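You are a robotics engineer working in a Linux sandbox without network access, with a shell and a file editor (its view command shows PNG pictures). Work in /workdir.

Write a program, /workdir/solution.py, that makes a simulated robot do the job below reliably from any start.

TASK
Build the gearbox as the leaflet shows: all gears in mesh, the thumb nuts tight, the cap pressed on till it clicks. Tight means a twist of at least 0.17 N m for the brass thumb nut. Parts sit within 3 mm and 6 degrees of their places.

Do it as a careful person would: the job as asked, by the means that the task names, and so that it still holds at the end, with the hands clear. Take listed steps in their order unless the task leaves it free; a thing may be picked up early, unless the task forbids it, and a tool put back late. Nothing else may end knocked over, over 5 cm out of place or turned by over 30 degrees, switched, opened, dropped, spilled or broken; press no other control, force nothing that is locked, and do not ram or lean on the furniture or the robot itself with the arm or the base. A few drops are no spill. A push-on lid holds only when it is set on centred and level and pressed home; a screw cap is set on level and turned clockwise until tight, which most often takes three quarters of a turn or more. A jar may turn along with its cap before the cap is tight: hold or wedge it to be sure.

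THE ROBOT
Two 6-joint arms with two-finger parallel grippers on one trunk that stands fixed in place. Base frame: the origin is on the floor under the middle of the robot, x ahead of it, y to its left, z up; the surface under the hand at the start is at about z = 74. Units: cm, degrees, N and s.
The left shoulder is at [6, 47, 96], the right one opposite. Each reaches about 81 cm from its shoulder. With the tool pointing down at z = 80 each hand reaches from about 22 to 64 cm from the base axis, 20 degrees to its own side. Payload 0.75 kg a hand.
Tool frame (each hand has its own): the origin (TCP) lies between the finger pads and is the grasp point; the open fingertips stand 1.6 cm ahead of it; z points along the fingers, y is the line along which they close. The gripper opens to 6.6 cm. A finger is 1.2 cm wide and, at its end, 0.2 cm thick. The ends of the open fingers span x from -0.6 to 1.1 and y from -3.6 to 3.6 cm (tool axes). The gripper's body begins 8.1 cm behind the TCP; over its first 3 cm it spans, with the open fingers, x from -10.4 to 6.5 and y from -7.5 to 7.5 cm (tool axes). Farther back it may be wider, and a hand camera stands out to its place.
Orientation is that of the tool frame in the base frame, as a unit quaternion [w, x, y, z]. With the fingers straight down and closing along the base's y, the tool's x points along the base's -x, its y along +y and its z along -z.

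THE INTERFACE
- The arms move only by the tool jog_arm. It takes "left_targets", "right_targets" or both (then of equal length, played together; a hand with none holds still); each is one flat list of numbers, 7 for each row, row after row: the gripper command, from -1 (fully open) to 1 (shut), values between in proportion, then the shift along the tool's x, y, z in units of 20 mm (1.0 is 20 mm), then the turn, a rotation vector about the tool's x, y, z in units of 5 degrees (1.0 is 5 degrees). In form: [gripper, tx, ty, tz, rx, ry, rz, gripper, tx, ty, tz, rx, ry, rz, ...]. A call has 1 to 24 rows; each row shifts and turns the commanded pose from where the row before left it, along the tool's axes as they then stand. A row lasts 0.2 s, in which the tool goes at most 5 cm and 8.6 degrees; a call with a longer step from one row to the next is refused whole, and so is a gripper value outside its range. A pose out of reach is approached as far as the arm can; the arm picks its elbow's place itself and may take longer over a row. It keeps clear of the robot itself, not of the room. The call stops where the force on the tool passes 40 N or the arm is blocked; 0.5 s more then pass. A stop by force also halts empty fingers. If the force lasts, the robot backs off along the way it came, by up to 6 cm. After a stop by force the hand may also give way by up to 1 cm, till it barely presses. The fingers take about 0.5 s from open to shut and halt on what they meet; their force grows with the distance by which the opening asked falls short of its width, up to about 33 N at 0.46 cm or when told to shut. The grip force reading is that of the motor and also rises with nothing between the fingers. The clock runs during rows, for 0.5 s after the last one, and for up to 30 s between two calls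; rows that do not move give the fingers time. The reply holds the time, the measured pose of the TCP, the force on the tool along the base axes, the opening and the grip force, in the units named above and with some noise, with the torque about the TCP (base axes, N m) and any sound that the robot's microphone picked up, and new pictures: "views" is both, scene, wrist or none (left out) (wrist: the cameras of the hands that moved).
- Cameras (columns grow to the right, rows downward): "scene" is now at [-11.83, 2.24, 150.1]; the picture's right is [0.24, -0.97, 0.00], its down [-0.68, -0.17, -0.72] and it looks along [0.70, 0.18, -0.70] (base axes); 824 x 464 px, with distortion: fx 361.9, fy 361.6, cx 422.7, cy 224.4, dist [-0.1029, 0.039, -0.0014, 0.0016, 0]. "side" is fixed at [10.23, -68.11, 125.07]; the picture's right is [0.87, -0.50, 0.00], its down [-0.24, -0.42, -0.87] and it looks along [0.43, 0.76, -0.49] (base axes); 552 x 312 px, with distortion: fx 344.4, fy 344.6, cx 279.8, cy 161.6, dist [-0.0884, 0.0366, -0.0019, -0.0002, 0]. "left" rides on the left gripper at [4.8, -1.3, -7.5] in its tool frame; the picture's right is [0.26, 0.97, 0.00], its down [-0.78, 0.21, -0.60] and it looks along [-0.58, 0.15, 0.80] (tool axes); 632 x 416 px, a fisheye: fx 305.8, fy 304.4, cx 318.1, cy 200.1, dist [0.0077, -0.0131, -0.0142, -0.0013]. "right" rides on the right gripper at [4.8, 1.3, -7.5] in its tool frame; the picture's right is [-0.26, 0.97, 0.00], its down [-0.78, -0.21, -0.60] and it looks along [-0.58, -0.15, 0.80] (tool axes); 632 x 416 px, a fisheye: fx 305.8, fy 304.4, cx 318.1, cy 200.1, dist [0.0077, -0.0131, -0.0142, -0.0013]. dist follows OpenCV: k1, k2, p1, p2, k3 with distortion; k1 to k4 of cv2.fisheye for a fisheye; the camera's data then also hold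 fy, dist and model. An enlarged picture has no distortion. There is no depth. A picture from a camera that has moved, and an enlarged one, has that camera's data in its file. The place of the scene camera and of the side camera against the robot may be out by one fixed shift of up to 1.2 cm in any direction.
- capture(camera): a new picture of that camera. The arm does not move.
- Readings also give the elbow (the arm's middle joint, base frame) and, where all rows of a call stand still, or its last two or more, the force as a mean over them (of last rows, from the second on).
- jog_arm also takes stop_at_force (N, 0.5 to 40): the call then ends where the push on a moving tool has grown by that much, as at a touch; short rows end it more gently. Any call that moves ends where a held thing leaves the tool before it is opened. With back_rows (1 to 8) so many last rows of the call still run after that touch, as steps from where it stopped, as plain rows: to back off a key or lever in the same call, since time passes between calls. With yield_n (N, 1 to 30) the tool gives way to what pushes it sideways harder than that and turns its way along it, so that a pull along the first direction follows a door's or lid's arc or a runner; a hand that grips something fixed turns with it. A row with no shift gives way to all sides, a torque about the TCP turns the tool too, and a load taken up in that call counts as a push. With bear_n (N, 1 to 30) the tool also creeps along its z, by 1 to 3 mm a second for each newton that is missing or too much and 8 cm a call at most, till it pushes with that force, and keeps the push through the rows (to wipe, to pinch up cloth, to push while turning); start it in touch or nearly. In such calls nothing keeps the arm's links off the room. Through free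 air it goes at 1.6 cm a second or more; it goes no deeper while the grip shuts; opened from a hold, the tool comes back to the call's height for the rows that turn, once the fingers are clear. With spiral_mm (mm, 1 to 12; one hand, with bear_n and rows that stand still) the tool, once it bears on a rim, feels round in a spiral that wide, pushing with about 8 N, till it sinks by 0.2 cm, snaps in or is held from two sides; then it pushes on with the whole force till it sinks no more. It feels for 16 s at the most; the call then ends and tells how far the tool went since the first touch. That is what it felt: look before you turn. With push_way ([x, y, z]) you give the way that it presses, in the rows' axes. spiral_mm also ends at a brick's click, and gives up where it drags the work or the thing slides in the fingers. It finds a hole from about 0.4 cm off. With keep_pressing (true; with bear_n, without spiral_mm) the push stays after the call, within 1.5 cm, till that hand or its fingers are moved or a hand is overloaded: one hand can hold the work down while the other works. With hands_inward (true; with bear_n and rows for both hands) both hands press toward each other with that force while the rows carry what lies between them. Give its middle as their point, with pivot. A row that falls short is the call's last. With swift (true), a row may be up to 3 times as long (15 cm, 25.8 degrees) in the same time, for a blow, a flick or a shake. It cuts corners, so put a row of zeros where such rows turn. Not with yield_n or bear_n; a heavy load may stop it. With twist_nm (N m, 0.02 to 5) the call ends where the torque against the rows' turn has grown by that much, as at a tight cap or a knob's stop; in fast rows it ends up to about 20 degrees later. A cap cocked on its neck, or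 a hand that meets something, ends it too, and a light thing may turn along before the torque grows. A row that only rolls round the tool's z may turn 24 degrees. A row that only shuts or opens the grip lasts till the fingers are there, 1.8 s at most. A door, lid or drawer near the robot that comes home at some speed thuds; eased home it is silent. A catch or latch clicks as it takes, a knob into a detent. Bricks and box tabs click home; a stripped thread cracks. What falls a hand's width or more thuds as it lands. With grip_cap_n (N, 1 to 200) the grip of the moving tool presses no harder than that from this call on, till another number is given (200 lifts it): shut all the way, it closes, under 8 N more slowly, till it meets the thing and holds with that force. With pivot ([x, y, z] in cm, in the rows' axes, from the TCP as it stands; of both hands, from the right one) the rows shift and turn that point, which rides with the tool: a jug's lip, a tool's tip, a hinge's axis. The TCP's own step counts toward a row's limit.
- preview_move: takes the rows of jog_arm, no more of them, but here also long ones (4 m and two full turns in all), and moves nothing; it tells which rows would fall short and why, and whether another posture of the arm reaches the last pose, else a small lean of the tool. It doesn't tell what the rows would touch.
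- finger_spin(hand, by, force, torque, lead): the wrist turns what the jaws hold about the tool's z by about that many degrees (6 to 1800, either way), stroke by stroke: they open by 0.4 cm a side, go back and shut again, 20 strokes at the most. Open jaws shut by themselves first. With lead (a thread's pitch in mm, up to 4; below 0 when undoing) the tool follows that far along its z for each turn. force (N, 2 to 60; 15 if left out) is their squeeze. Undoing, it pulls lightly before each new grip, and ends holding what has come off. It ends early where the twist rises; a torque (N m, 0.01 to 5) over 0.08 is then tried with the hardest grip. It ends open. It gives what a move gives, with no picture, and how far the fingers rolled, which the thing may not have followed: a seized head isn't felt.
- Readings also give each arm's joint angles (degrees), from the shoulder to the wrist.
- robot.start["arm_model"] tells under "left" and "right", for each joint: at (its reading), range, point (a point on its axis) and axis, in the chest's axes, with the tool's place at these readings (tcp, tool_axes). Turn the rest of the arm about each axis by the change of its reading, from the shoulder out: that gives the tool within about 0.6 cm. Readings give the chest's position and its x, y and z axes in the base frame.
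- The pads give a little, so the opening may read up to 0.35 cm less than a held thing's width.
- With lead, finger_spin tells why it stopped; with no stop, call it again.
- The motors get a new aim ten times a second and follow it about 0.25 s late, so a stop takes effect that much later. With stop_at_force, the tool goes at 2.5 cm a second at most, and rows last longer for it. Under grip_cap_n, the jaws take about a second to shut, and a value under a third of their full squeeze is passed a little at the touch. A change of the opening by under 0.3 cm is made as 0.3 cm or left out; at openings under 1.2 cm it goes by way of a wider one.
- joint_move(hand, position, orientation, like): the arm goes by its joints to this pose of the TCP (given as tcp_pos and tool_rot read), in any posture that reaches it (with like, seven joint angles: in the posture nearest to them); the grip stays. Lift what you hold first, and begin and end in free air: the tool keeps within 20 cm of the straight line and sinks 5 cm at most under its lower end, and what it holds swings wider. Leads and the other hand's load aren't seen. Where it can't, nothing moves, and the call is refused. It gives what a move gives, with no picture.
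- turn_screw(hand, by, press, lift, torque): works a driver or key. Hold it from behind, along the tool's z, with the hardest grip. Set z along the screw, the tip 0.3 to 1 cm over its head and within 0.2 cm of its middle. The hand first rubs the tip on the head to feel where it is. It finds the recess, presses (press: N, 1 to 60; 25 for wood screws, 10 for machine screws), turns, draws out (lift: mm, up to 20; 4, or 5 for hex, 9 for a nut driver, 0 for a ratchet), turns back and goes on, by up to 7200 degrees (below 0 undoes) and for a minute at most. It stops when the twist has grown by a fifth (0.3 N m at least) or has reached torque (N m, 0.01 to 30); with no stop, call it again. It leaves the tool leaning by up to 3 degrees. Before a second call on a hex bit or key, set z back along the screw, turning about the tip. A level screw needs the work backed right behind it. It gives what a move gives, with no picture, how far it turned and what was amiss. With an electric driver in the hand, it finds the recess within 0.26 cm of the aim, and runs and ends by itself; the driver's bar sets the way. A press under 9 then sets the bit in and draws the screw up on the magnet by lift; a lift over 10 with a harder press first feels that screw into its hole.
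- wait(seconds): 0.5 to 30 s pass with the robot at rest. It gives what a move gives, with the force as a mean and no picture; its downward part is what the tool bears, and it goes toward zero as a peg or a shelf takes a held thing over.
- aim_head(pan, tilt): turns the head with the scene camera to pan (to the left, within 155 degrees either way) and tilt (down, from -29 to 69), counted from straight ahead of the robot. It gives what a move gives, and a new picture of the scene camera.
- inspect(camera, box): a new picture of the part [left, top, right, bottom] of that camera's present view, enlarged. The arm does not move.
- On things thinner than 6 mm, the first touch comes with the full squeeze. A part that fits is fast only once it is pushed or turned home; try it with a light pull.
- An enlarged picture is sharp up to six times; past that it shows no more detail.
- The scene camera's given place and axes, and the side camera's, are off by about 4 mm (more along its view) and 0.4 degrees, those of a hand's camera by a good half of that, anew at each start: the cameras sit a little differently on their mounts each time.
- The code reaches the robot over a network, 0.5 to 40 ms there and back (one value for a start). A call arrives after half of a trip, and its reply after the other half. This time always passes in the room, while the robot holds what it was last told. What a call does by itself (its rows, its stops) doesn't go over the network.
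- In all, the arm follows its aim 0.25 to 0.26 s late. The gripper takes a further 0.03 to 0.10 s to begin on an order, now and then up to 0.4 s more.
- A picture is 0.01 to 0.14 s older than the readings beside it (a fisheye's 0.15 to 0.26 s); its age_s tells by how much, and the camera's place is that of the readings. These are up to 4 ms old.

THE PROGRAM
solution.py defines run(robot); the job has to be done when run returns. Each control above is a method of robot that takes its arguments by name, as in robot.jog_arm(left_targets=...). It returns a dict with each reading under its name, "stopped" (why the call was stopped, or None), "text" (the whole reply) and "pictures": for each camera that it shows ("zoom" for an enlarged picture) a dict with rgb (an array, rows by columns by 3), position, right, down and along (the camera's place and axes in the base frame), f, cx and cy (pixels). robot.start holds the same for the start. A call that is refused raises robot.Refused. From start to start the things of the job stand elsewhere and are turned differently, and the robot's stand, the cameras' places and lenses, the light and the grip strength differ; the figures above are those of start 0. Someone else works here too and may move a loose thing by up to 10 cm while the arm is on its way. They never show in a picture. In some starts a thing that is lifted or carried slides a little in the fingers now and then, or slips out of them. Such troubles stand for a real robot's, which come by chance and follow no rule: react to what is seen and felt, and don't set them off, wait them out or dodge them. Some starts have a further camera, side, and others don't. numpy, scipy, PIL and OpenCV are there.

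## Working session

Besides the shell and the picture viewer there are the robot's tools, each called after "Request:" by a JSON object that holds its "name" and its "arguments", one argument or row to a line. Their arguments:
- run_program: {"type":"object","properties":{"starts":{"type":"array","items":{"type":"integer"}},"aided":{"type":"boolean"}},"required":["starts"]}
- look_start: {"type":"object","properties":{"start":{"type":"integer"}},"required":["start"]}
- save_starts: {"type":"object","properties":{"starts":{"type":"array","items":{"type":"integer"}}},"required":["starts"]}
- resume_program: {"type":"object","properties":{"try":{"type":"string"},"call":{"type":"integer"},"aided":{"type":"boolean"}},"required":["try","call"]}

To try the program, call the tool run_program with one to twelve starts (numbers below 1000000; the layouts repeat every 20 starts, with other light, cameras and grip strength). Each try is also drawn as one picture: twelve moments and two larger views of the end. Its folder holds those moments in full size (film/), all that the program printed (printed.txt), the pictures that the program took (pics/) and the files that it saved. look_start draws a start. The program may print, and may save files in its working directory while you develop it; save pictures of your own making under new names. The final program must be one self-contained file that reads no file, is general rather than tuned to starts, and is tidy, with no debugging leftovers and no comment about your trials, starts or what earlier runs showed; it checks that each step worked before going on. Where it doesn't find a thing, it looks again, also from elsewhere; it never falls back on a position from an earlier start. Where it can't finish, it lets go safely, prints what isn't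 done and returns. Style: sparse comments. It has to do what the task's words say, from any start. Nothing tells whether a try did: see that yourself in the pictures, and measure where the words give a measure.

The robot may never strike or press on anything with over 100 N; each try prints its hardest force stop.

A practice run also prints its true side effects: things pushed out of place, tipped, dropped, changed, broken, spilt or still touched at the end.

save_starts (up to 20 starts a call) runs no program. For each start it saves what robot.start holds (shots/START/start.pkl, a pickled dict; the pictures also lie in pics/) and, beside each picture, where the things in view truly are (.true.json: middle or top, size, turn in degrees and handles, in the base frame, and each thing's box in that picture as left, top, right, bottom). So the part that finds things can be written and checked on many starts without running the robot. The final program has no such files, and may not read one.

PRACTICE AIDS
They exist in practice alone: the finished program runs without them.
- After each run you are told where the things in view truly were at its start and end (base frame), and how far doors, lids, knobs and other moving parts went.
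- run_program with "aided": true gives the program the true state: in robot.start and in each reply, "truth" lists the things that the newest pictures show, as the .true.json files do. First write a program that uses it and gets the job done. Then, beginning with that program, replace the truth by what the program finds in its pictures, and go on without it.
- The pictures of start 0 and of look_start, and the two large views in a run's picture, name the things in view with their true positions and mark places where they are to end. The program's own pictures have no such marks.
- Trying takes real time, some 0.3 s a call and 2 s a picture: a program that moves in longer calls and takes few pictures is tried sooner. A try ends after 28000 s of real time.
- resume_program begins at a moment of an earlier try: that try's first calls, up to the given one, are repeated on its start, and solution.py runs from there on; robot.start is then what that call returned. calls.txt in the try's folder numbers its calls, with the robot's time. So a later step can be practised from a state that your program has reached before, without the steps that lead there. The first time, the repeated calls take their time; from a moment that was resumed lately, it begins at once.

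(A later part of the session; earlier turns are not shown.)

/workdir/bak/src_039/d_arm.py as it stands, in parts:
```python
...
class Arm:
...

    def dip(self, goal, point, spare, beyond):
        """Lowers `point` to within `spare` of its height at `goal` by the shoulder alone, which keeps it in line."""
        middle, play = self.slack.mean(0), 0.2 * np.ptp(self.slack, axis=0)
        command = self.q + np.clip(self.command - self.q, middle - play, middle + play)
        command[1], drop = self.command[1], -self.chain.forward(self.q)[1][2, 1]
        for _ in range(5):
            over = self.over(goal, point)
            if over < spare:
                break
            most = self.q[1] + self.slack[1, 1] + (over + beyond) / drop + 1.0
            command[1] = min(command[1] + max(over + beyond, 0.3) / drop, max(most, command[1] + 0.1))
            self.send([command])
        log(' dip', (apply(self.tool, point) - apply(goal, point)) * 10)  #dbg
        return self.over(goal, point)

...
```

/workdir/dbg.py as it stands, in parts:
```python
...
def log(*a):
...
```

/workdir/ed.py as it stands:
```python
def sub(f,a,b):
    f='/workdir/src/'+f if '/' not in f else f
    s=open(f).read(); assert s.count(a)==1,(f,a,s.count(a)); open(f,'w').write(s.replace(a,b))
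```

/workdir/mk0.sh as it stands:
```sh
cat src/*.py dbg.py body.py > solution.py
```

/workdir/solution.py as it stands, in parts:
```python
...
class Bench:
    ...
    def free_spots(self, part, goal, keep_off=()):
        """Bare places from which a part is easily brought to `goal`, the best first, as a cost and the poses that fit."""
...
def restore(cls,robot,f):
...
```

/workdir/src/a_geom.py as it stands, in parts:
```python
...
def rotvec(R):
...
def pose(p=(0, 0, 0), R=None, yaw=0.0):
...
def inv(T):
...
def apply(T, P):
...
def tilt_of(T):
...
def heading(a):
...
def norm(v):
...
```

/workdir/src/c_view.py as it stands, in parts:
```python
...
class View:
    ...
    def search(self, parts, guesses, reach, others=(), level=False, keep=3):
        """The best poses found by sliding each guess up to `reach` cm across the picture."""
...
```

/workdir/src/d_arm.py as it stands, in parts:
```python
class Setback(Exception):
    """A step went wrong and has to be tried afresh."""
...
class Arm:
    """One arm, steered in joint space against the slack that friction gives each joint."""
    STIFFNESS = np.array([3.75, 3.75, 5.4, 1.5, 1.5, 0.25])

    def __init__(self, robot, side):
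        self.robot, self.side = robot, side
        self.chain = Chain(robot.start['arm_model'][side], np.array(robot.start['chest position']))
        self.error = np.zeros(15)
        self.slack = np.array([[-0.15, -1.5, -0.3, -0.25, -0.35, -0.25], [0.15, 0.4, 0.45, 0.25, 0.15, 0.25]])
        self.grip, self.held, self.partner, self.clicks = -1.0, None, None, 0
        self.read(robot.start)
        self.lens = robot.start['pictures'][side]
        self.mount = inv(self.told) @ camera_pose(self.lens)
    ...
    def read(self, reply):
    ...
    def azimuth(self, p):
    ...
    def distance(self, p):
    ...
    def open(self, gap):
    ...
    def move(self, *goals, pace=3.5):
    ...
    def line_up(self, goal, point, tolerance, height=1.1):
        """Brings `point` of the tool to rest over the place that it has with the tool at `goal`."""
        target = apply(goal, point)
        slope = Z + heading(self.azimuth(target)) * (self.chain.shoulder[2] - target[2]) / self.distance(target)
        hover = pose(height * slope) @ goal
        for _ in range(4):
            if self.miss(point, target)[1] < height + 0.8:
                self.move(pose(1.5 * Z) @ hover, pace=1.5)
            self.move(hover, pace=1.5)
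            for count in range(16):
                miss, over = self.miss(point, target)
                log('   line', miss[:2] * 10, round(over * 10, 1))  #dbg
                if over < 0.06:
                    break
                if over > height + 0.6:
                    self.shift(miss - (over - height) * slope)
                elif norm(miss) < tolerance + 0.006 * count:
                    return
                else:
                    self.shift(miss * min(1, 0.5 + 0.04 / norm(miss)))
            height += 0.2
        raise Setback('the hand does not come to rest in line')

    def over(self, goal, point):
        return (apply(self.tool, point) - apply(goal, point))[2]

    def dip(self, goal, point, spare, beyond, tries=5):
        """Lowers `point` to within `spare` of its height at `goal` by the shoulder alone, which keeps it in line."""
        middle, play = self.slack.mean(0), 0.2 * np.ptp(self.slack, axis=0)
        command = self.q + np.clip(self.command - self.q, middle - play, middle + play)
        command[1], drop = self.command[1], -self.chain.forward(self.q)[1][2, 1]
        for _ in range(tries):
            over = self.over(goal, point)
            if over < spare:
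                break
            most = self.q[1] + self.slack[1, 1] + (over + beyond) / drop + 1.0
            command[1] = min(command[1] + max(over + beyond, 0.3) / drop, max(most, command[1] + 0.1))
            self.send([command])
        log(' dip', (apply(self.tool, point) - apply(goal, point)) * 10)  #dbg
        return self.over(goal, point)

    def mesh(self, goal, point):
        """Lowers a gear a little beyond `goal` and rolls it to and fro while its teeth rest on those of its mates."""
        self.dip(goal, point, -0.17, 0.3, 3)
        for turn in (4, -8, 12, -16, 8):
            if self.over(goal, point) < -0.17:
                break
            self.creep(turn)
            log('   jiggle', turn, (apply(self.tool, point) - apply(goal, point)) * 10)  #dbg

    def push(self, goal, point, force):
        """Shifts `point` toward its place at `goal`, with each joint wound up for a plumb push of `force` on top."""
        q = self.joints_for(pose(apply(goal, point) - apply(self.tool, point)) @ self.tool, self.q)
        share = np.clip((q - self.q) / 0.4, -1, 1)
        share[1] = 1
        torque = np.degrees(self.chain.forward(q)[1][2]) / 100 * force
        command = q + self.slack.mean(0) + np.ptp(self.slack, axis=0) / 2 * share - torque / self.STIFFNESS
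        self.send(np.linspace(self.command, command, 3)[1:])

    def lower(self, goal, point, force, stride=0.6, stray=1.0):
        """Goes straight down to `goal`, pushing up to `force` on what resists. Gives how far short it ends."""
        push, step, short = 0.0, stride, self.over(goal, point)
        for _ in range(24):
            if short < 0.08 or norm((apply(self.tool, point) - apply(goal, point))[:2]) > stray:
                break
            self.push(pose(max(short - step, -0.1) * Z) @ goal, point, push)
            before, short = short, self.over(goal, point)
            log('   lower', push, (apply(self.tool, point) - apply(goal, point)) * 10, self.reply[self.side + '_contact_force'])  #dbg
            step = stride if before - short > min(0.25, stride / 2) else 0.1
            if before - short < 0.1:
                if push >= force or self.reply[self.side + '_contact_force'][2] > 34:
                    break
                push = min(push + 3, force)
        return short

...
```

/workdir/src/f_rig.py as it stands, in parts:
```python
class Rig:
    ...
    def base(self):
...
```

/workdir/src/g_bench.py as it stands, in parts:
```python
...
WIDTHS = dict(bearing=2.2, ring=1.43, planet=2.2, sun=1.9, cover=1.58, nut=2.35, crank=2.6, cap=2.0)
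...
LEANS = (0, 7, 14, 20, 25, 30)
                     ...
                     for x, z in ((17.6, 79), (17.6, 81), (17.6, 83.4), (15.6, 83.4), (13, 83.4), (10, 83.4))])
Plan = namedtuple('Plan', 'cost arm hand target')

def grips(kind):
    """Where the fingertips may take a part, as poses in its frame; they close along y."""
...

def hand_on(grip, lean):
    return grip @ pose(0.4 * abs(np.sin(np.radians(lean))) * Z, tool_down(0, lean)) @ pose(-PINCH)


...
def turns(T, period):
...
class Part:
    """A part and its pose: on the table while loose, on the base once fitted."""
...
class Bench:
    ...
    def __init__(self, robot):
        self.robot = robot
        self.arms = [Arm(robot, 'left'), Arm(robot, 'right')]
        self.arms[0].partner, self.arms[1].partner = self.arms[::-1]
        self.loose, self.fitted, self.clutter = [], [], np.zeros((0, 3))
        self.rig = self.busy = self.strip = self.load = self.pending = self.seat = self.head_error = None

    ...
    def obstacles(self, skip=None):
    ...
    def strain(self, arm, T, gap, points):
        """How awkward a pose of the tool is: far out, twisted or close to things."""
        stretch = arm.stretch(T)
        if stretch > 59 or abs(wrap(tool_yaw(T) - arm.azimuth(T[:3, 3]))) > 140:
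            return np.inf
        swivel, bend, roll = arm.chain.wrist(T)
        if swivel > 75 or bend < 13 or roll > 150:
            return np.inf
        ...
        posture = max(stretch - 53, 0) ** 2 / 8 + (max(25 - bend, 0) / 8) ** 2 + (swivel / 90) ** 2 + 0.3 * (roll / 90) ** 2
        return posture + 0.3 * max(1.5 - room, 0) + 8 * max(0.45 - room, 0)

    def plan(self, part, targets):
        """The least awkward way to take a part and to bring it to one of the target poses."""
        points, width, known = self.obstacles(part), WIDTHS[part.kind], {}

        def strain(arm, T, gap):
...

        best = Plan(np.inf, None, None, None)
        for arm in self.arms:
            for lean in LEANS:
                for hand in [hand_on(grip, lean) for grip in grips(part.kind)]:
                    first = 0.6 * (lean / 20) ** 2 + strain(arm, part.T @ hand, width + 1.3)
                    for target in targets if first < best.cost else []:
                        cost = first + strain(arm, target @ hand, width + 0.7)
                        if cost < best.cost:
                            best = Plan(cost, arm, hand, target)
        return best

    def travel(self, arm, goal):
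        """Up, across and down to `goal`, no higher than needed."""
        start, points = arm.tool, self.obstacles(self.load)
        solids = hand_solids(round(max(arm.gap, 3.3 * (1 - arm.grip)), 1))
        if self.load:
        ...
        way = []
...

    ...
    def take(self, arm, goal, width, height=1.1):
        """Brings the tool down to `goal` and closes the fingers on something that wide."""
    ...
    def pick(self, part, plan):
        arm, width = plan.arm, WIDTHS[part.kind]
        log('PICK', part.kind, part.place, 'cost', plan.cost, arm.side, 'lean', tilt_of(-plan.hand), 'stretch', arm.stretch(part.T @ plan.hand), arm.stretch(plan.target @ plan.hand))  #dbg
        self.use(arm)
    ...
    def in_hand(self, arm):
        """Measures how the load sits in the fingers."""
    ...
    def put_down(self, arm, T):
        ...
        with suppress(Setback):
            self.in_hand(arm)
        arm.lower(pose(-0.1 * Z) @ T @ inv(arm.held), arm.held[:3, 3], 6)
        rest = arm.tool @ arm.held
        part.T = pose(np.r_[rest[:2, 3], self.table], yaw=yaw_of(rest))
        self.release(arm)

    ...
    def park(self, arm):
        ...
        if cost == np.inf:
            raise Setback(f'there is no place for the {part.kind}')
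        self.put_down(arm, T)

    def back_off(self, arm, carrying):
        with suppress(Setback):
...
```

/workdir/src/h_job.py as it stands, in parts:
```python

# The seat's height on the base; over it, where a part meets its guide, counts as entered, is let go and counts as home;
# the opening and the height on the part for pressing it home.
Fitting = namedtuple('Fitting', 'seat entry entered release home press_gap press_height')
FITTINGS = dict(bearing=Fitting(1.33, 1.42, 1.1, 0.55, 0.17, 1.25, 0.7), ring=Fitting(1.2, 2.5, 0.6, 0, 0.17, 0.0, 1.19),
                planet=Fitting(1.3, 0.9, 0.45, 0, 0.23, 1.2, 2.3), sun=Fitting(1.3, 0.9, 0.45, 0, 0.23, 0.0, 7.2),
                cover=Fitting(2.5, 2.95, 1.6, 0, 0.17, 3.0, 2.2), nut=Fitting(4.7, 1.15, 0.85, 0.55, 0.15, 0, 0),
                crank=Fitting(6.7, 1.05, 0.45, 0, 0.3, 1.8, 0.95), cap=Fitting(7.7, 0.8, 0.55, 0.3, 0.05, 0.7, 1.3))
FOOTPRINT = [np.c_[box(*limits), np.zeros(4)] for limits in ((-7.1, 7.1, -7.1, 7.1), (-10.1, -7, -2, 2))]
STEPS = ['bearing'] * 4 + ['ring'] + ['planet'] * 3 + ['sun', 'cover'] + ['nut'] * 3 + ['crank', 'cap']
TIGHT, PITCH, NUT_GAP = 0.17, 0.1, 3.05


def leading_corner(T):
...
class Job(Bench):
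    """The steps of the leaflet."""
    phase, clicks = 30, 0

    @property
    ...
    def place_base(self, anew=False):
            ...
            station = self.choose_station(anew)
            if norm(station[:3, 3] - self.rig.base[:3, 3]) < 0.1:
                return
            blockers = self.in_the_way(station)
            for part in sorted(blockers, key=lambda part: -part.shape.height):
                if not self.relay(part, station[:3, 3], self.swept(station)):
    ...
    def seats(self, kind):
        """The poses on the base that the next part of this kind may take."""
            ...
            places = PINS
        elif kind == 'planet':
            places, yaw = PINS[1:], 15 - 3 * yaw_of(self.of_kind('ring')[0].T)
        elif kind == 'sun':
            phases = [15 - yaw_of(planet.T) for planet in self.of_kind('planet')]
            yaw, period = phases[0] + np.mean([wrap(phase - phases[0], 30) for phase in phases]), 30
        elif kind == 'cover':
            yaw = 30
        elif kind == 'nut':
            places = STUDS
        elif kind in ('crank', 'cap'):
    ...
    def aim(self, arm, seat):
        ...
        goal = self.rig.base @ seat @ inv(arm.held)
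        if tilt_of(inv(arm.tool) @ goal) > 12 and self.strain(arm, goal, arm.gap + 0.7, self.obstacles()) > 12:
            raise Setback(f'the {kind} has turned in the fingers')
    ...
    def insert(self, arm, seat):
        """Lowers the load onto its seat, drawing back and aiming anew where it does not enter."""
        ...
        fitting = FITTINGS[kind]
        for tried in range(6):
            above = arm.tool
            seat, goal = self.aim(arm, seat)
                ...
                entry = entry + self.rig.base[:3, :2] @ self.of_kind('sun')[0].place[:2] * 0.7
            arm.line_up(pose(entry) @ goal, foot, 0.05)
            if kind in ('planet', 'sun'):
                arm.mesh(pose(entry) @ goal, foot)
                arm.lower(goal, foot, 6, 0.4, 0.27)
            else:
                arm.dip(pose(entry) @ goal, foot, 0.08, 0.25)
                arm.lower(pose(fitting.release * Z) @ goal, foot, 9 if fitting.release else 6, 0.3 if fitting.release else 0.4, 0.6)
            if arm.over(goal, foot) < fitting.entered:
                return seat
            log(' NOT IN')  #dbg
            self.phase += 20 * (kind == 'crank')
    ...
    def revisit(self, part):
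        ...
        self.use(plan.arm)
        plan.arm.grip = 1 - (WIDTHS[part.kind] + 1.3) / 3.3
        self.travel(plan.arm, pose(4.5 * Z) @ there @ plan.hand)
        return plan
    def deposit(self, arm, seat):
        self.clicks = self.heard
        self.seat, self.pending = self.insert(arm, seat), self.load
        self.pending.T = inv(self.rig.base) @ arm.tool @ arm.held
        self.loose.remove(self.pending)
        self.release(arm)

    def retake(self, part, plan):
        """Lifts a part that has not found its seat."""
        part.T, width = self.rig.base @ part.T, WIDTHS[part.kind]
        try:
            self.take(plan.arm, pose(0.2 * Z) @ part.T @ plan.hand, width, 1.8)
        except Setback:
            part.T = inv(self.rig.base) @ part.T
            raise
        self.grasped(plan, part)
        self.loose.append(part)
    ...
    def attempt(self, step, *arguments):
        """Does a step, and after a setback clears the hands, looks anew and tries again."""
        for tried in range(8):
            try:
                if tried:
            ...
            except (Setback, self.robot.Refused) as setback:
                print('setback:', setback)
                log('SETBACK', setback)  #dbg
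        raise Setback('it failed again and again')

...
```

View /workdir/v/a.png

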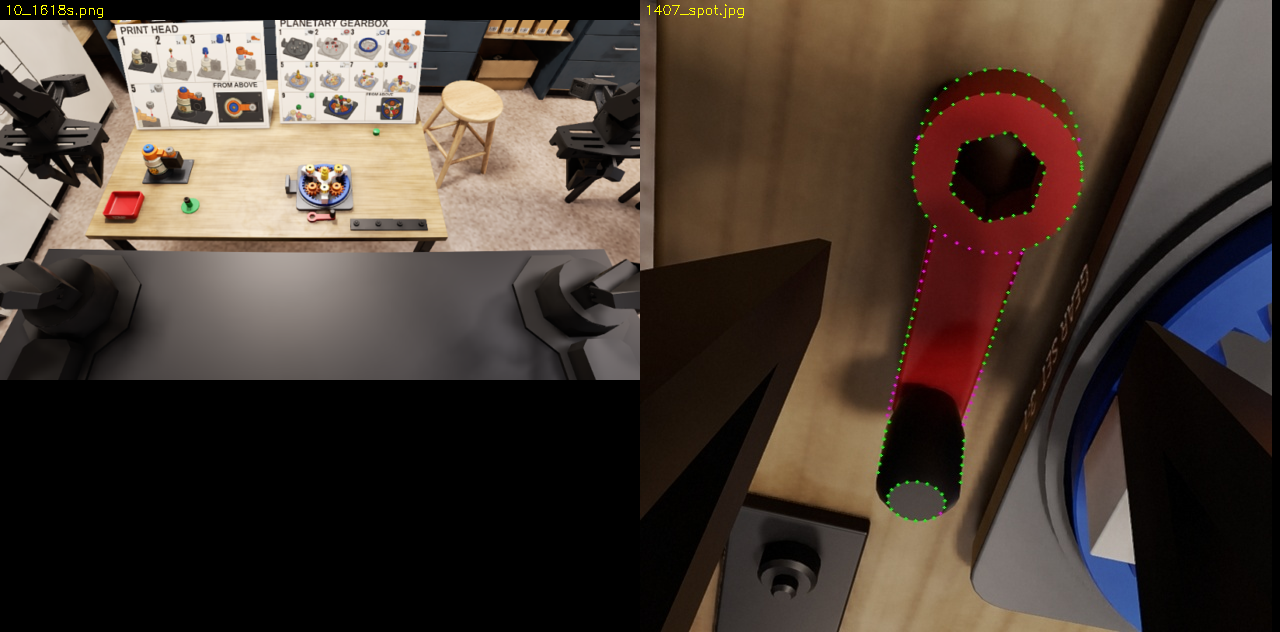

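View /workdir/runs/040_start143/film.png

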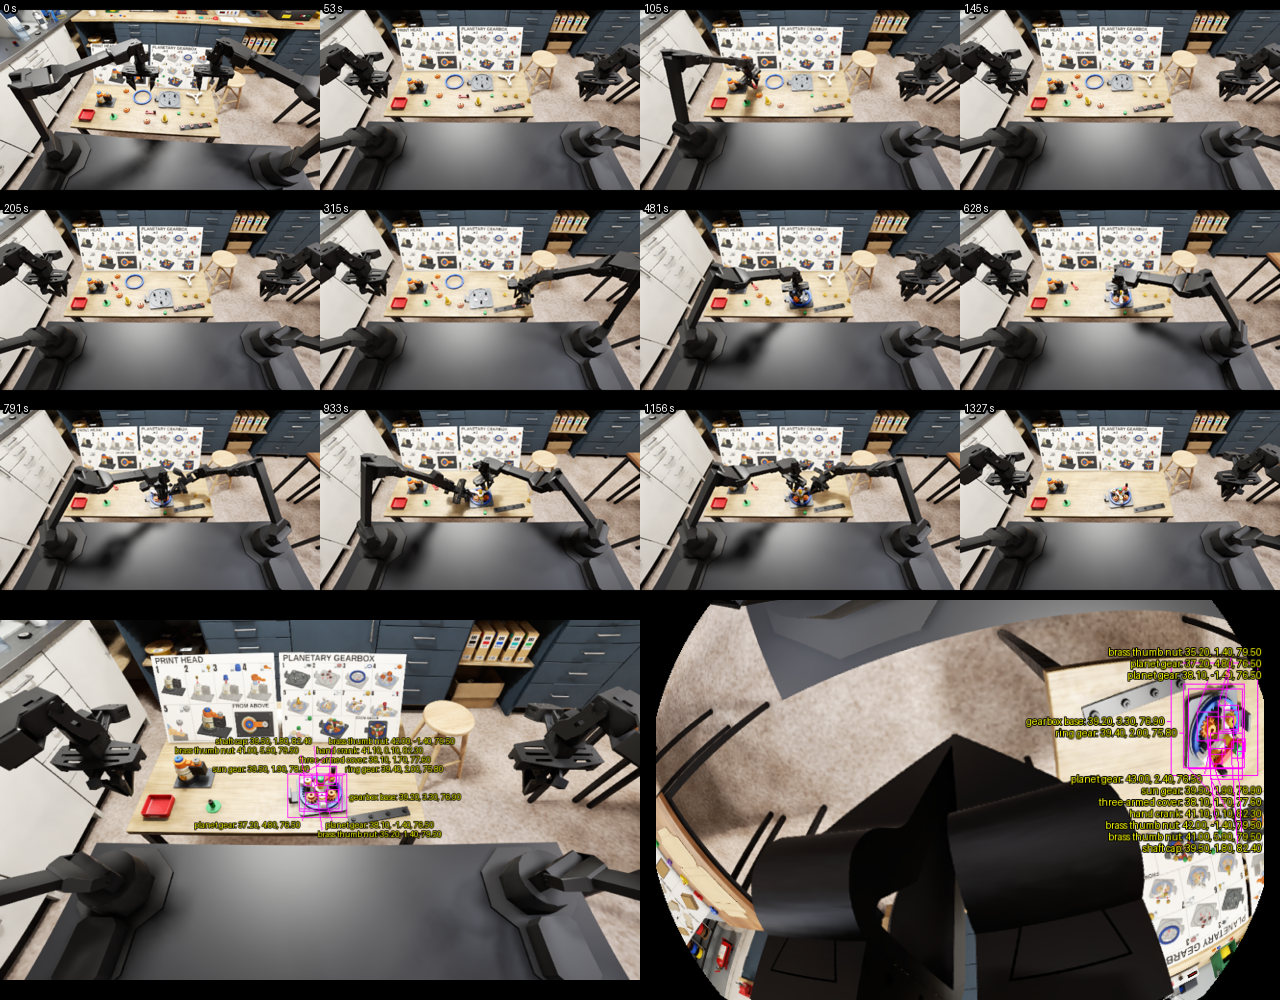

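```bash
cd /workdir && cat runs/040_start143/printed.txt | head -30; tail -3 runs/040_start143/calls.txt | cut -c1-200; python3 st3.py 040
```

```text
nut tightened to 0.28 N m
nut tightened to 0.32 N m
nut tightened to 0.30 N m
the gearbox is built
1048 1325.0 s jog_arm
1049 1325.8 s joint_move
1050 1326.8 s aim_head
139 1516 1907 B 76.9/0 C 77.6/0 K 82.2/4 R 75.8/0 S 78.9/2 b 75.7/1 b 75.7/1 b 75.7/1 b 75.7/2 cap 82.4/2 n 79.5/0 n 79.5/0 n 79.5/0 p 76.5/1 p 76.5/1 p 76.5/2
140 1047 1308 B 76.9/0 C 77.6/0 K 82.3/2 R 75.8/0 S 78.9/0 b 75.6/0 b 75.6/0 b 75.7/1 b 75.7/1 cap 82.4/0 n 79.5/0 n 79.5/0 n 79.5/0 p 76.4/0 p 76.5/1 p 76.5/1
141 1062 1368 B 76.9/0 C 77.6/0 K 82.2/3 R 75.8/0 S 78.9/2 b 75.7/0 b 75.7/1 b 75.7/1 b 75.7/3 cap 82.4/2 n 79.5/0 n 79.5/0 n 79.5/0 p 76.5/0 p 76.5/1 p 76.5/3
142 1425 1655 B 76.9/0 C 77.6/0 K 75.7/0 R 75.8/0 S 78.9/1 b 75.6/0 b 75.7/1 b 75.7/1 b 75.7/2 cap 74.7/0 n 79.5/0 n 79.5/0 n 79.5/0 p 76.4/0 p 76.5/1 p 76.5/2
143 1050 1327 B 76.9/0 C 77.6/0 K 82.3/3 R 75.8/0 S 78.9/2 b 75.7/1 b 75.7/1 b 75.7/1 b 75.7/1 cap 82.4/2 n 79.5/0 n 79.5/0 n 79.5/0 p 76.5/1 p 76.5/1 p 76.5/1
144 1125 1389 B 76.9/0 C 77.6/0 K 82.3/1 R 75.8/0 S 78.9/0 b 75.6/0 b 75.7/1 b 75.7/2 b 75.7/3 cap 82.4/0 n 79.5/0 n 79.5/0 n 79.5/0 p 76.5/1 p 76.5/2 p 76.5/3
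145 1259 1641 B 76.9/0 C 77.6/0 K 75.7/0 R 75.8/0 S 78.9/0 b 75.6/0 b 75.7/0 b 75.7/0 b 75.7/0 cap 74.7/0 n 74.8/0 n 79.5/0 n 79.5/0 p 76.4/0 p 76.5/0 p 76.5/0
153 1138 1394 B 76.9/0 C 77.6/0 K 82.3/3 R 75.8/0 S 78.9/1 b 75.6/0 b 75.7/0 b 75.7/0 b 75.7/1 cap 82.4/1 n 79.5/0 n 79.5/0 n 79.5/0 p 76.5/0 p 76.5/0 p 76.5/1
155 1175 1428 B 76.9/0 C 77.6/0 K 75.7/0 R 75.8/0 S 78.9/0 b 75.6/0 b 75.7/0 b 75.7/1 b 75.7/4 cap 74.7/0 n 77.2/180 n 79.5/0 n 79.5/0 p 76.5/0 p 76.5/1 p 76.5/4
156 1131 1422 B 76.9/0 C 77.6/0 K 82.3/2 R 75.8/0 S 78.9/0 b 75.6/0 b 75.6/0 b 75.7/1 b 75.7/2 cap 82.4/0 n 79.5/0 n 79.5/0 n 79.5/0 p 76.4/0 p 76.5/1 p 76.5/2
157 1242 1536 B 76.9/0 C 77.6/0 K 82.3/1 R 75.8/0 S 78.9/0 b 75.6/0 b 75.6/0 b 75.7/1 b 75.7/1 cap 82.4/0 n 79.5/0 n 79.5/0 n 79.5/0 p 76.4/0 p 76.5/1 p 76.5/1
158 950 937 B 76.9/0 C 75.1/0 K 75.7/0 R 75.8/0 S 75.9/93 b 75.7/1 b 75.7/2 b 75.7/4 b 75.7/4 cap 74.7/0 n 74.8/0 n 74.8/0 n 74.8/0 p 76.5/1 p 76.5/2 p 76.5/4
```

```bash
cd /workdir && cat > st7.py <<'E'
import sys,re,glob,numpy as np
for kind in 'bearing ring cover nut crank cap'.split():
  rows=[]
  for run in sys.argv[1:]:
    for d in sorted(glob.glob('runs/%s_start*'%run)):
        on=False
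        for l in open(d+'/log.txt').read().split('\n'):
            if ' hand '+kind in l: on=True; out=[]; continue
            if on and (' dip ' in l or ' lower ' in l):
                out.append([float(x) for x in re.search(r'\[(.*?)\]',l).group(1).split()])
            elif on and (' place ' in l or 'NOT IN' in l or 'PICK' in l or 'SETBACK' in l):
                on=False
                if len(out)>1 and 'PICK' not in l and 'SETBACK' not in l:
                    o=np.array(out); h=np.hypot(o[:,0],o[:,1])
                    rows.append((h[0],h.max(),h[-1],o[-1,2],d[-3:],l.split()[0],'NOT' if 'NOT' in l else re.sub(r'.*place \w+','',l)[-26:]))
  a=np.array([r[:4] for r in rows]); print(kind,len(rows),'NOT',sum(r[-1]=='NOT' for r in rows),'pct50/90',np.percentile(a,[50,90],axis=0).round(1).tolist())
  for r in rows:
    if r[1]>(2.2 if kind not in('ring','cover') else 3.5) or r[-1]=='NOT': print('   %.1f %.1f %.1f z%.0f %s %s %s'%r)
E
python3 st7.py 038 039 040
```

```text
bearing 93 NOT 0 pct50/90 [[0.8, 1.5, 1.4, 0.8], [1.4, 2.2, 2.1, 2.9]]
   1.4 2.5 2.5 z-1 131 280  [-0.    3.59  2.26] 10.26
   2.1 2.7 0.6 z0 136 198  [ 3.16 -1.81  2.25] 15.64
   1.2 2.2 2.2 z1 139 330  [-0.02  3.61  2.17] 0.63
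   1.7 3.9 3.9 z2 139 387  [-3.11 -1.78  2.35] 14.63
   0.8 2.3 2.3 z1 140 280  [-3.14 -1.76  2.13] 6.18
   0.8 3.0 3.0 z1 142 314  [0.02 3.59 2.33] 12.71
   0.7 2.3 2.3 z1 145 257  [0.02 3.58 2.17] 0.78
   1.2 2.5 2.5 z-0 157 397  [-0.02  0.03  2.13] 14.59
ring 27 NOT 5 pct50/90 [[0.9, 1.8, 1.1, 0.4], [1.7, 6.5, 6.5, 9.3]]
   0.8 7.3 7.3 z8 137 416 NOT
   1.4 6.5 6.5 z10 137 431 NOT
   0.6 6.9 6.9 z9 137 453 NOT
   0.3 6.6 6.6 z10 137 473 NOT
   1.1 5.2 5.2 z12 137 494 NOT
cover 21 NOT 3 pct50/90 [[1.0, 1.9, 1.4, 0.4], [1.6, 3.7, 3.7, 18.4]]
   0.3 3.8 3.8 z18 128 728 NOT
   0.8 2.2 1.4 z28 128 740 NOT
   0.7 4.1 3.9 z-0 128 761  [-0.04  0.02  2.51] 0.4
   1.0 3.4 3.4 z20 134 789 NOT
   1.0 3.7 3.7 z1 153 697  [-0.03  0.02  2.5 ] 0.24
nut 53 NOT 0 pct50/90 [[0.8, 1.0, 0.9, 0.6], [1.3, 1.9, 1.5, 0.8]]
   1.7 2.8 2.0 z0 127 688  [ 0.   -4.2   5.32] 0.2
   1.0 3.0 3.0 z1 127 825  [-3.63  2.12  5.3 ] 0.63
   1.6 2.8 2.5 z-0 130 763  [3.61 2.08 5.39] 0.92
   2.3 2.3 1.5 z1 141 887  [-3.62  2.12  5.29] 0.3
   3.4 4.3 4.3 z2 155 1010  [-3.64  2.1   4.7 ] 0.0
crank 2 NOT 0 pct50/90 [[0.8, 1.1, 0.8, 0.4], [0.8, 1.3, 0.9, 0.4]]
cap 14 NOT 0 pct50/90 [[0.9, 1.5, 1.3, -0.9], [1.6, 2.8, 2.0, 0.6]]
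   2.4 5.3 1.6 z-4 128 1292  [-0.14 -0.16  7.83] 1.48
   1.4 2.3 1.9 z0 141 1044  [0.08 0.06 7.85] 1.03
   1.3 3.0 3.0 z-1 144 1102  [0.14 0.15 7.91] 1.57
```

```bash
cd /workdir && cat > /tmp/e1.py <<'E'
from ed import sub
import re
# arm
s=open('src/d_arm.py').read()
a=s.index('    def mesh(self'); b=s.index('    def push(self')
open('src/d_arm.py','w').write(s[:a]+s[b:])
sub('d_arm.py','''        target = apply(goal, point)
        slope = Z + heading(self.azimuth(target)) * (self.chain.shoulder[2] - target[2]) / self.distance(target)
''','''        outward = heading(self.azimuth(apply(goal, point)))
        target = apply(goal, point) - self.DRIFT * outward
        slope = Z + outward * (self.chain.shoulder[2] - target[2]) / self.distance(target)
''')
sub('d_arm.py','''    STIFFNESS = np.array([3.75, 3.75, 5.4, 1.5, 1.5, 0.25])
''','''    STIFFNESS = np.array([3.75, 3.75, 5.4, 1.5, 1.5, 0.25])
    DRIFT = 0.04
''')
sub('d_arm.py','''    def over(self, goal, point):
        return (apply(self.tool, point) - apply(goal, point))[2]
''','''    def over(self, goal, point):
        return (apply(self.tool, point) - apply(goal, point))[2]

    def beside(self, goal, point):
        return norm((apply(self.tool, point) - apply(goal, point))[:2])
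''')
sub('d_arm.py',"if short < 0.08 or norm((apply(self.tool, point) - apply(goal, point))[:2]) > stray:","if short < 0.08 or self.beside(goal, point) > stray:")
sub('d_arm.py',"def dip(self, goal, point, spare, beyond, tries=5):","def dip(self, goal, point, spare, beyond):")
sub('d_arm.py',"        for _ in range(tries):\n            over = self.over(goal, point)","        for _ in range(5):\n            over = self.over(goal, point)")
# bench
sub('g_bench.py',"Plan = namedtuple('Plan', 'cost arm hand target')","Plan = namedtuple('Plan', 'cost arm hand width target')")
sub('g_bench.py','''def hand_on(grip, lean):''','''def holds(kind):
    """The grips of a part, each with its width and a surcharge; the crank's knob serves where its hub is hemmed in."""
    knob = [(T, 1.48, 4) for T in turns(pose((5, 0, 1.9)), 0) if kind == 'crank']
    return [(grip, WIDTHS[kind], 0) for grip in grips(kind)] + knob


def hand_on(grip, lean):''')
sub('g_bench.py',"        self.loose, self.fitted, self.clutter = [], [], np.zeros((0, 3))\n        self.rig = self.busy = self.strip = self.load = self.pending = self.seat = self.head_error = None",
"        self.loose, self.fitted, self.shunned, self.clutter = [], [], [], np.zeros((0, 3))\n        self.rig = self.busy = self.strip = self.load = self.pending = self.seat = self.head_error = self.errand = None")
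sub('g_bench.py','''"""How awkward a pose of the tool is: far out, twisted or close to things."""''','''"""How awkward a pose of the tool is: far out, twisted, close to things or like one that has just failed."""''')
sub('g_bench.py','''        return posture + 0.3 * max(1.5 - room, 0) + 8 * max(0.45 - room, 0)
''','''        failed = sum(max(1.6 - norm(rotvec(inv(T) @ S)) / 25, 0) for other, S in self.shunned
                     if other is arm and norm(S[:3, 3] - T[:3, 3]) < 6.5)
        return posture + failed + 0.3 * max(1.5 - room, 0) + 8 * max(0.45 - room, 0) + 25 * max(0.12 - room, 0)
''')
sub('g_bench.py',"points, width, known = self.obstacles(part), WIDTHS[part.kind], {}","points, known = self.obstacles(part), {}")
sub('g_bench.py','''        best = Plan(np.inf, None, None, None)
        for arm in self.arms:
            for lean in LEANS:
                for hand in [hand_on(grip, lean) for grip in grips(part.kind)]:
                    first = 0.6 * (lean / 20) ** 2 + strain(arm, part.T @ hand, width + 1.3)
                    for target in targets if first < best.cost else []:
                        cost = first + strain(arm, target @ hand, width + 0.7)
                        if cost < best.cost:
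                            best = Plan(cost, arm, hand, target)
        return best
''','''        best = Plan(np.inf, None, None, None, None)
        for arm, lean, (grip, width, surcharge) in product(self.arms, LEANS, holds(part.kind)):
            hand = hand_on(grip, lean)
            first = surcharge + 0.6 * (lean / 20) ** 2 + strain(arm, part.T @ hand, width + 1.3)
            for target in targets if first < best.cost else []:
                cost = first + strain(arm, target @ hand, width + 0.7)
                if cost < best.cost:
                    best = Plan(cost, arm, hand, width, target)
        return best
''')
sub('g_bench.py',"        start, points = arm.tool, self.obstacles(self.load)\n","        start, points, self.errand = arm.tool, self.obstacles(self.load), (arm, goal)\n")
sub('g_bench.py',"        arm, width = plan.arm, WIDTHS[part.kind]\n","        arm, width = plan.arm, plan.width\n")
sub('g_bench.py','''            self.in_hand(arm)
        arm.lower(pose(-0.1 * Z) @ T @ inv(arm.held), arm.held[:3, 3], 6)
''','''            self.in_hand(arm)
        if tilt_of(arm.tool @ arm.held) > 6:
            arm.move(pose(2 * Z) @ T @ inv(arm.held), pace=1.5)
        arm.lower(pose(-0.1 * Z) @ T @ inv(arm.held), arm.held[:3, 3], 6, 0.6, np.inf)
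''')
sub('g_bench.py','''            raise Setback(f'there is no place for the {part.kind}')
        self.put_down(arm, T)
''','''            raise Setback(f'there is no place for the {part.kind}')
        self.put_down(arm, T)
        self.pending = None
''')
# job
sub('h_job.py','''# The seat's height on the base; over it, where a part meets its guide, counts as entered, is let go and counts as home;
# the opening and the height on the part for pressing it home.
Fitting = namedtuple('Fitting', 'seat entry entered release home press_gap press_height')
FITTINGS = dict(bearing=Fitting(1.33, 1.42, 1.1, 0.55, 0.17, 1.25, 0.7), ring=Fitting(1.2, 2.5, 0.6, 0, 0.17, 0.0, 1.19),
                planet=Fitting(1.3, 0.9, 0.45, 0, 0.23, 1.2, 2.3), sun=Fitting(1.3, 0.9, 0.45, 0, 0.23, 0.0, 7.2),
                cover=Fitting(2.5, 2.95, 1.6, 0, 0.17, 3.0, 2.2), nut=Fitting(4.7, 1.15, 0.85, 0.55, 0.15, 0, 0),
                crank=Fitting(6.7, 1.05, 0.45, 0, 0.3, 1.8, 0.95), cap=Fitting(7.7, 0.8, 0.55, 0.3, 0.05, 0.7, 1.3))
''','''# The seat's height on the base; over it, where a part meets its guide, counts as entered, is let go and counts as home;
# how far it may stray on the way down; the opening and the height on the part for pressing it home.
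Fitting = namedtuple('Fitting', 'seat entry entered release home stray press_gap press_height')
FITTINGS = dict(bearing=Fitting(1.33, 1.42, 1.1, 0.55, 0.17, 0.26, 1.25, 0.7),
                ring=Fitting(1.2, 2.5, 0.6, 0, 0.17, 0.6, 0.0, 1.19),
                planet=Fitting(1.3, 1.15, 0.45, 0, 0.23, 0.27, 1.2, 2.3),
                sun=Fitting(1.3, 1.25, 0.45, 0, 0.23, 0.25, 0.0, 7.2),
                cover=Fitting(2.5, 2.95, 1.6, 0, 0.17, 0.6, 3.0, 2.2),
                nut=Fitting(4.7, 1.15, 0.85, 0.55, 0.3, 0.25, 0, 0),
                crank=Fitting(6.7, 1.05, 0.45, 0, 0.3, 0.5, 1.8, 0.95),
                cap=Fitting(7.7, 0.8, 0.55, 0.3, 0.05, 0.3, 0.7, 1.3))
''')
sub('h_job.py',"self.strain(arm, goal, arm.gap + 0.7, self.obstacles()) > 12","self.strain(arm, goal, arm.gap + 0.7, self.obstacles(self.load)) > 12")
sub('h_job.py','''        for tried in range(6):
            above = arm.tool''','''        for tried in range(7):
            above, stray = arm.tool, fitting.stray + 0.01 * tried''')
sub('h_job.py','''            arm.line_up(pose(entry) @ goal, foot, 0.05)
            if kind in ('planet', 'sun'):
                arm.mesh(pose(entry) @ goal, foot)
                arm.lower(goal, foot, 6, 0.4, 0.27)
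            else:
                arm.dip(pose(entry) @ goal, foot, 0.08, 0.25)
                arm.lower(pose(fitting.release * Z) @ goal, foot, 9 if fitting.release else 6, 0.3 if fitting.release else 0.4, 0.6)
            if arm.over(goal, foot) < fitting.entered:
                return seat
''','''            elif kind == 'planet':
                entry = entry - self.rig.base[:3, :2] @ seat[:2, 3] * 0.015
            arm.line_up(pose(entry) @ goal, foot, 0.05)
            arm.dip(pose(entry) @ goal, foot, 0.08, 0.25)
            force, stride = (9, 0.3) if fitting.release else (6, 0.4)
            arm.lower(pose(fitting.release * Z) @ goal, foot, force, stride, stray)
            if arm.over(goal, foot) < fitting.entered and (arm.beside(goal, foot) < stray or not fitting.release):
                return seat
''')
sub('h_job.py',"        plan.arm.grip = 1 - (WIDTHS[part.kind] + 1.3) / 3.3\n","        plan.arm.grip = 1 - (plan.width + 1.3) / 3.3\n")
sub('h_job.py','''        self.clicks = self.heard
        self.seat, self.pending = self.insert(arm, seat), self.load
        self.pending.T = inv(self.rig.base) @ arm.tool @ arm.held
        self.loose.remove(self.pending)
''','''        self.clicks, self.seat, self.pending = self.heard, seat, Part(self.load.kind, seat)
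        self.pending.origin = self.load.origin
        self.seat = self.insert(arm, seat)
        self.pending.T = inv(self.rig.base) @ arm.tool @ arm.held
        self.loose.remove(self.load)
''')
sub('h_job.py','''        part.T, width = self.rig.base @ part.T, WIDTHS[part.kind]
        try:
            self.take(plan.arm, pose(0.2 * Z) @ part.T @ plan.hand, width, 1.8)
        except Setback:
            part.T = inv(self.rig.base) @ part.T
            raise
''','''        self.take(plan.arm, pose(0.2 * Z) @ self.rig.base @ part.T @ plan.hand, plan.width, 1.8)
        part.T = self.rig.base @ part.T
''')
sub('h_job.py','''        """Does a step, and after a setback clears the hands, looks anew and tries again."""
''','''        """Does a step, and after a setback clears the hands, looks anew and tries again."""
        self.shunned = []
''')
sub('h_job.py','''                print('setback:', setback)
''','''                print('setback:', setback)
                self.shunned += [self.errand] if self.errand else []
''')
E
python3 /tmp/e1.py && sh mk0.sh && python3 -c "import solution" && echo ok; grep -n "def revisit" -A12 src/h_job.py; grep -rn "Plan(" src | cut -c1-150
```

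```text
ok
382:    def revisit(self, part):
383-        """Brings a hand over a part that has been put on the base."""
384-        there = self.rig.base @ part.T
385-        plan = self.plan(Part(part.kind, there), [there])
386-        if plan.arm is None:
387-            raise Setback(f'the {part.kind} is out of reach')
388-        self.use(plan.arm)
389-        plan.arm.grip = 1 - (plan.width + 1.3) / 3.3
390-        self.travel(plan.arm, pose(4.5 * Z) @ there @ plan.hand)
391-        return plan
392-
393-    def deposit(self, arm, seat):
394-        self.clicks, self.seat, self.pending = self.heard, seat, Part(self.load.kind, seat)
src/g_bench.py:222:        best = Plan(np.inf, None, None, None, None)
src/g_bench.py:229:                    best = Plan(cost, arm, hand, width, target)
```

```bash
cd /workdir && grep -h SETBACK runs/03[89]_*/log.txt runs/040_*/log.txt | cut -d' ' -f4- | sed 's/row [0-9]*//; s/(left hand)//; s/(right hand)//' | cut -c1-70 | sort | uniq -c | sort -rn; grep "not where" runs/03[89]_*/log.txt runs/040_*/log.txt | cut -c1-100; grep "left the tool" runs/03[89]_*/log.txt runs/040_*/log.txt | grep STOPPED | cut -c1-100
```

```text
     24 the planet is not on its seat
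     12 the nut is not tight
     10 stopped in  : the held thing left the tool; the commanded pose is now 
      8 the fingers do not get down
      8 the bearing is not on its seat
      8 the base is not where it was
      7 there is no place for the ring
      6 the sun has slipped
      6 the fingers missed
      6 no sun is to be seen
      5 the nut has slipped
      5 the bearing is not where it was
      4 the cap is not on its seat
      3 the sun has turned in the fingers
      3 the planet is not where it was
      3 the arm fell short
      2 the nut is not where it was
      2 the nut is not on its seat
      1 the ring is not where it was
      1 the ring does not go in
      1 the planet has turned in the fingers
      1 the fingers lost the nut
      1 the crank is not where it was
      1 the cap does not go home
runs/038_start120/log.txt:296 308 SETBACK the base is not where it was
runs/038_start120/log.txt:320 337 SETBACK the bearing is not where it was
runs/038_start120/log.txt:335 356 SETBACK the bearing is not where it was
runs/038_start120/log.txt:350 374 SETBACK the bearing is not where it was
runs/038_start120/log.txt:365 393 SETBACK the bearing is not where it was
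runs/038_start120/log.txt:380 412 SETBACK the bearing is not where it was
runs/038_start122/log.txt:1020 1262 SETBACK the base is not where it was
runs/038_start122/log.txt:1038 1297 SETBACK the base is not where it was
runs/038_start122/log.txt:1056 1333 SETBACK the base is not where it was
runs/038_start122/log.txt:1074 1369 SETBACK the base is not where it was
runs/038_start122/log.txt:1092 1406 SETBACK the base is not where it was
runs/038_start122/log.txt:1110 1442 SETBACK the base is not where it was
runs/038_start123/log.txt:804 895 SETBACK the base is not where it was
runs/039_start128/log.txt:507 528 SETBACK the ring is not where it was
runs/039_start137/log.txt:51 67 SETBACK the crank is not where it was
runs/040_start139/log.txt:123 136 SETBACK the planet is not where it was
runs/040_start140/log.txt:723 824 SETBACK the nut is not where it was
runs/040_start155/log.txt:537 559 SETBACK the planet is not where it was
runs/040_start156/log.txt:454 475 SETBACK the planet is not where it was
runs/040_start157/log.txt:958 1118 SETBACK the nut is not where it was
runs/038_start120/log.txt:106 124   STOPPED jog_arm stopped in row 15 (left hand): the held thing le
runs/038_start123/log.txt:89 96   STOPPED jog_arm stopped in row 1 (left hand): the held thing left 
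runs/038_start123/log.txt:166 182   STOPPED jog_arm stopped in row 10 (left hand): the held thing le
runs/038_start124/log.txt:116 132   STOPPED jog_arm stopped in row 7 (right hand): the held thing le
runs/038_start124/log.txt:143 167   STOPPED jog_arm stopped in row 12 (right hand): the held thing l
runs/039_start128/log.txt:195 225   STOPPED jog_arm stopped in row 4 (left hand): the held thing lef
runs/039_start132/log.txt:989 1238   STOPPED jog_arm stopped in row 1 (left hand): the held thing le
runs/039_start133/log.txt:560 560   STOPPED jog_arm stopped in row 6 (left hand): the held thing lef
runs/040_start142/log.txt:62 76   STOPPED jog_arm stopped in row 7 (left hand): the held thing left 
runs/040_start145/log.txt:1120 1432   STOPPED jog_arm stopped in row 1 (right hand): the held thing 
```

```bash
cd /workdir && cat > /tmp/e2.py <<'E'
from ed import sub
sub('h_job.py',"    phase, clicks = 30, 0\n","    phase, clicks, station = 30, 0, None\n")
sub('h_job.py','''            if norm(station[:3, 3] - self.rig.base[:3, 3]) < 0.1:
                return
''','''            if norm(station[:3, 3] - self.rig.base[:3, 3]) < 0.1:
                self.station = station[:3, 3]
                return
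''')
sub('h_job.py','''            self.pending = None
        if self.pending is None:
''','''            self.pending = None
        if norm(self.rig.base[:3, 3] - self.station) > 6:
            self.place_base()
        if self.pending is None:
''')
E
python3 /tmp/e2.py && sh mk0.sh && python3 -c "import solution" && cp -r src bak/src_041 && cat > t25.py <<'E'
import sys,os,time,glob
os.chdir('/tmp')
sys.path.insert(0,'/workdir')
import solution as S, numpy as np
class R:
    Refused=Exception
f=sorted(glob.glob('/workdir/runs/040_start142/cp_*'))[-1]
job=S.restore(S.Job,R(),f); job.shunned=[]
crank=[p for p in job.loose if p.kind=='crank'][0]
t=time.time(); plan=job.plan(crank,[job.rig.base@s for s in job.seats('crank')]); print(plan.cost,plan.width,time.time()-t)
t=time.time()
for cost,targets in job.free_spots(crank,job.rig.base[:3,3]):
    plan=job.plan(crank,targets); print(round(cost,2),round(plan.cost,2),plan.width,plan.target[:2,3],time.time()-t)
E
python3 t25.py
```

```text
4.143334409176327 1.48 0.33179378509521484
0.56 4.18 1.48 [27.95  9.26] 0.4901726245880127
0.6 4.07 1.48 [27.95  5.26] 0.8653011322021484
0.63 4.33 1.48 [30.09 12.98] 1.3089377880096436
0.69 4.28 1.48 [33.93 14.17] 1.7051331996917725
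0.71 4.39 1.48 [28.54 16.19] 2.0890722274780273
```

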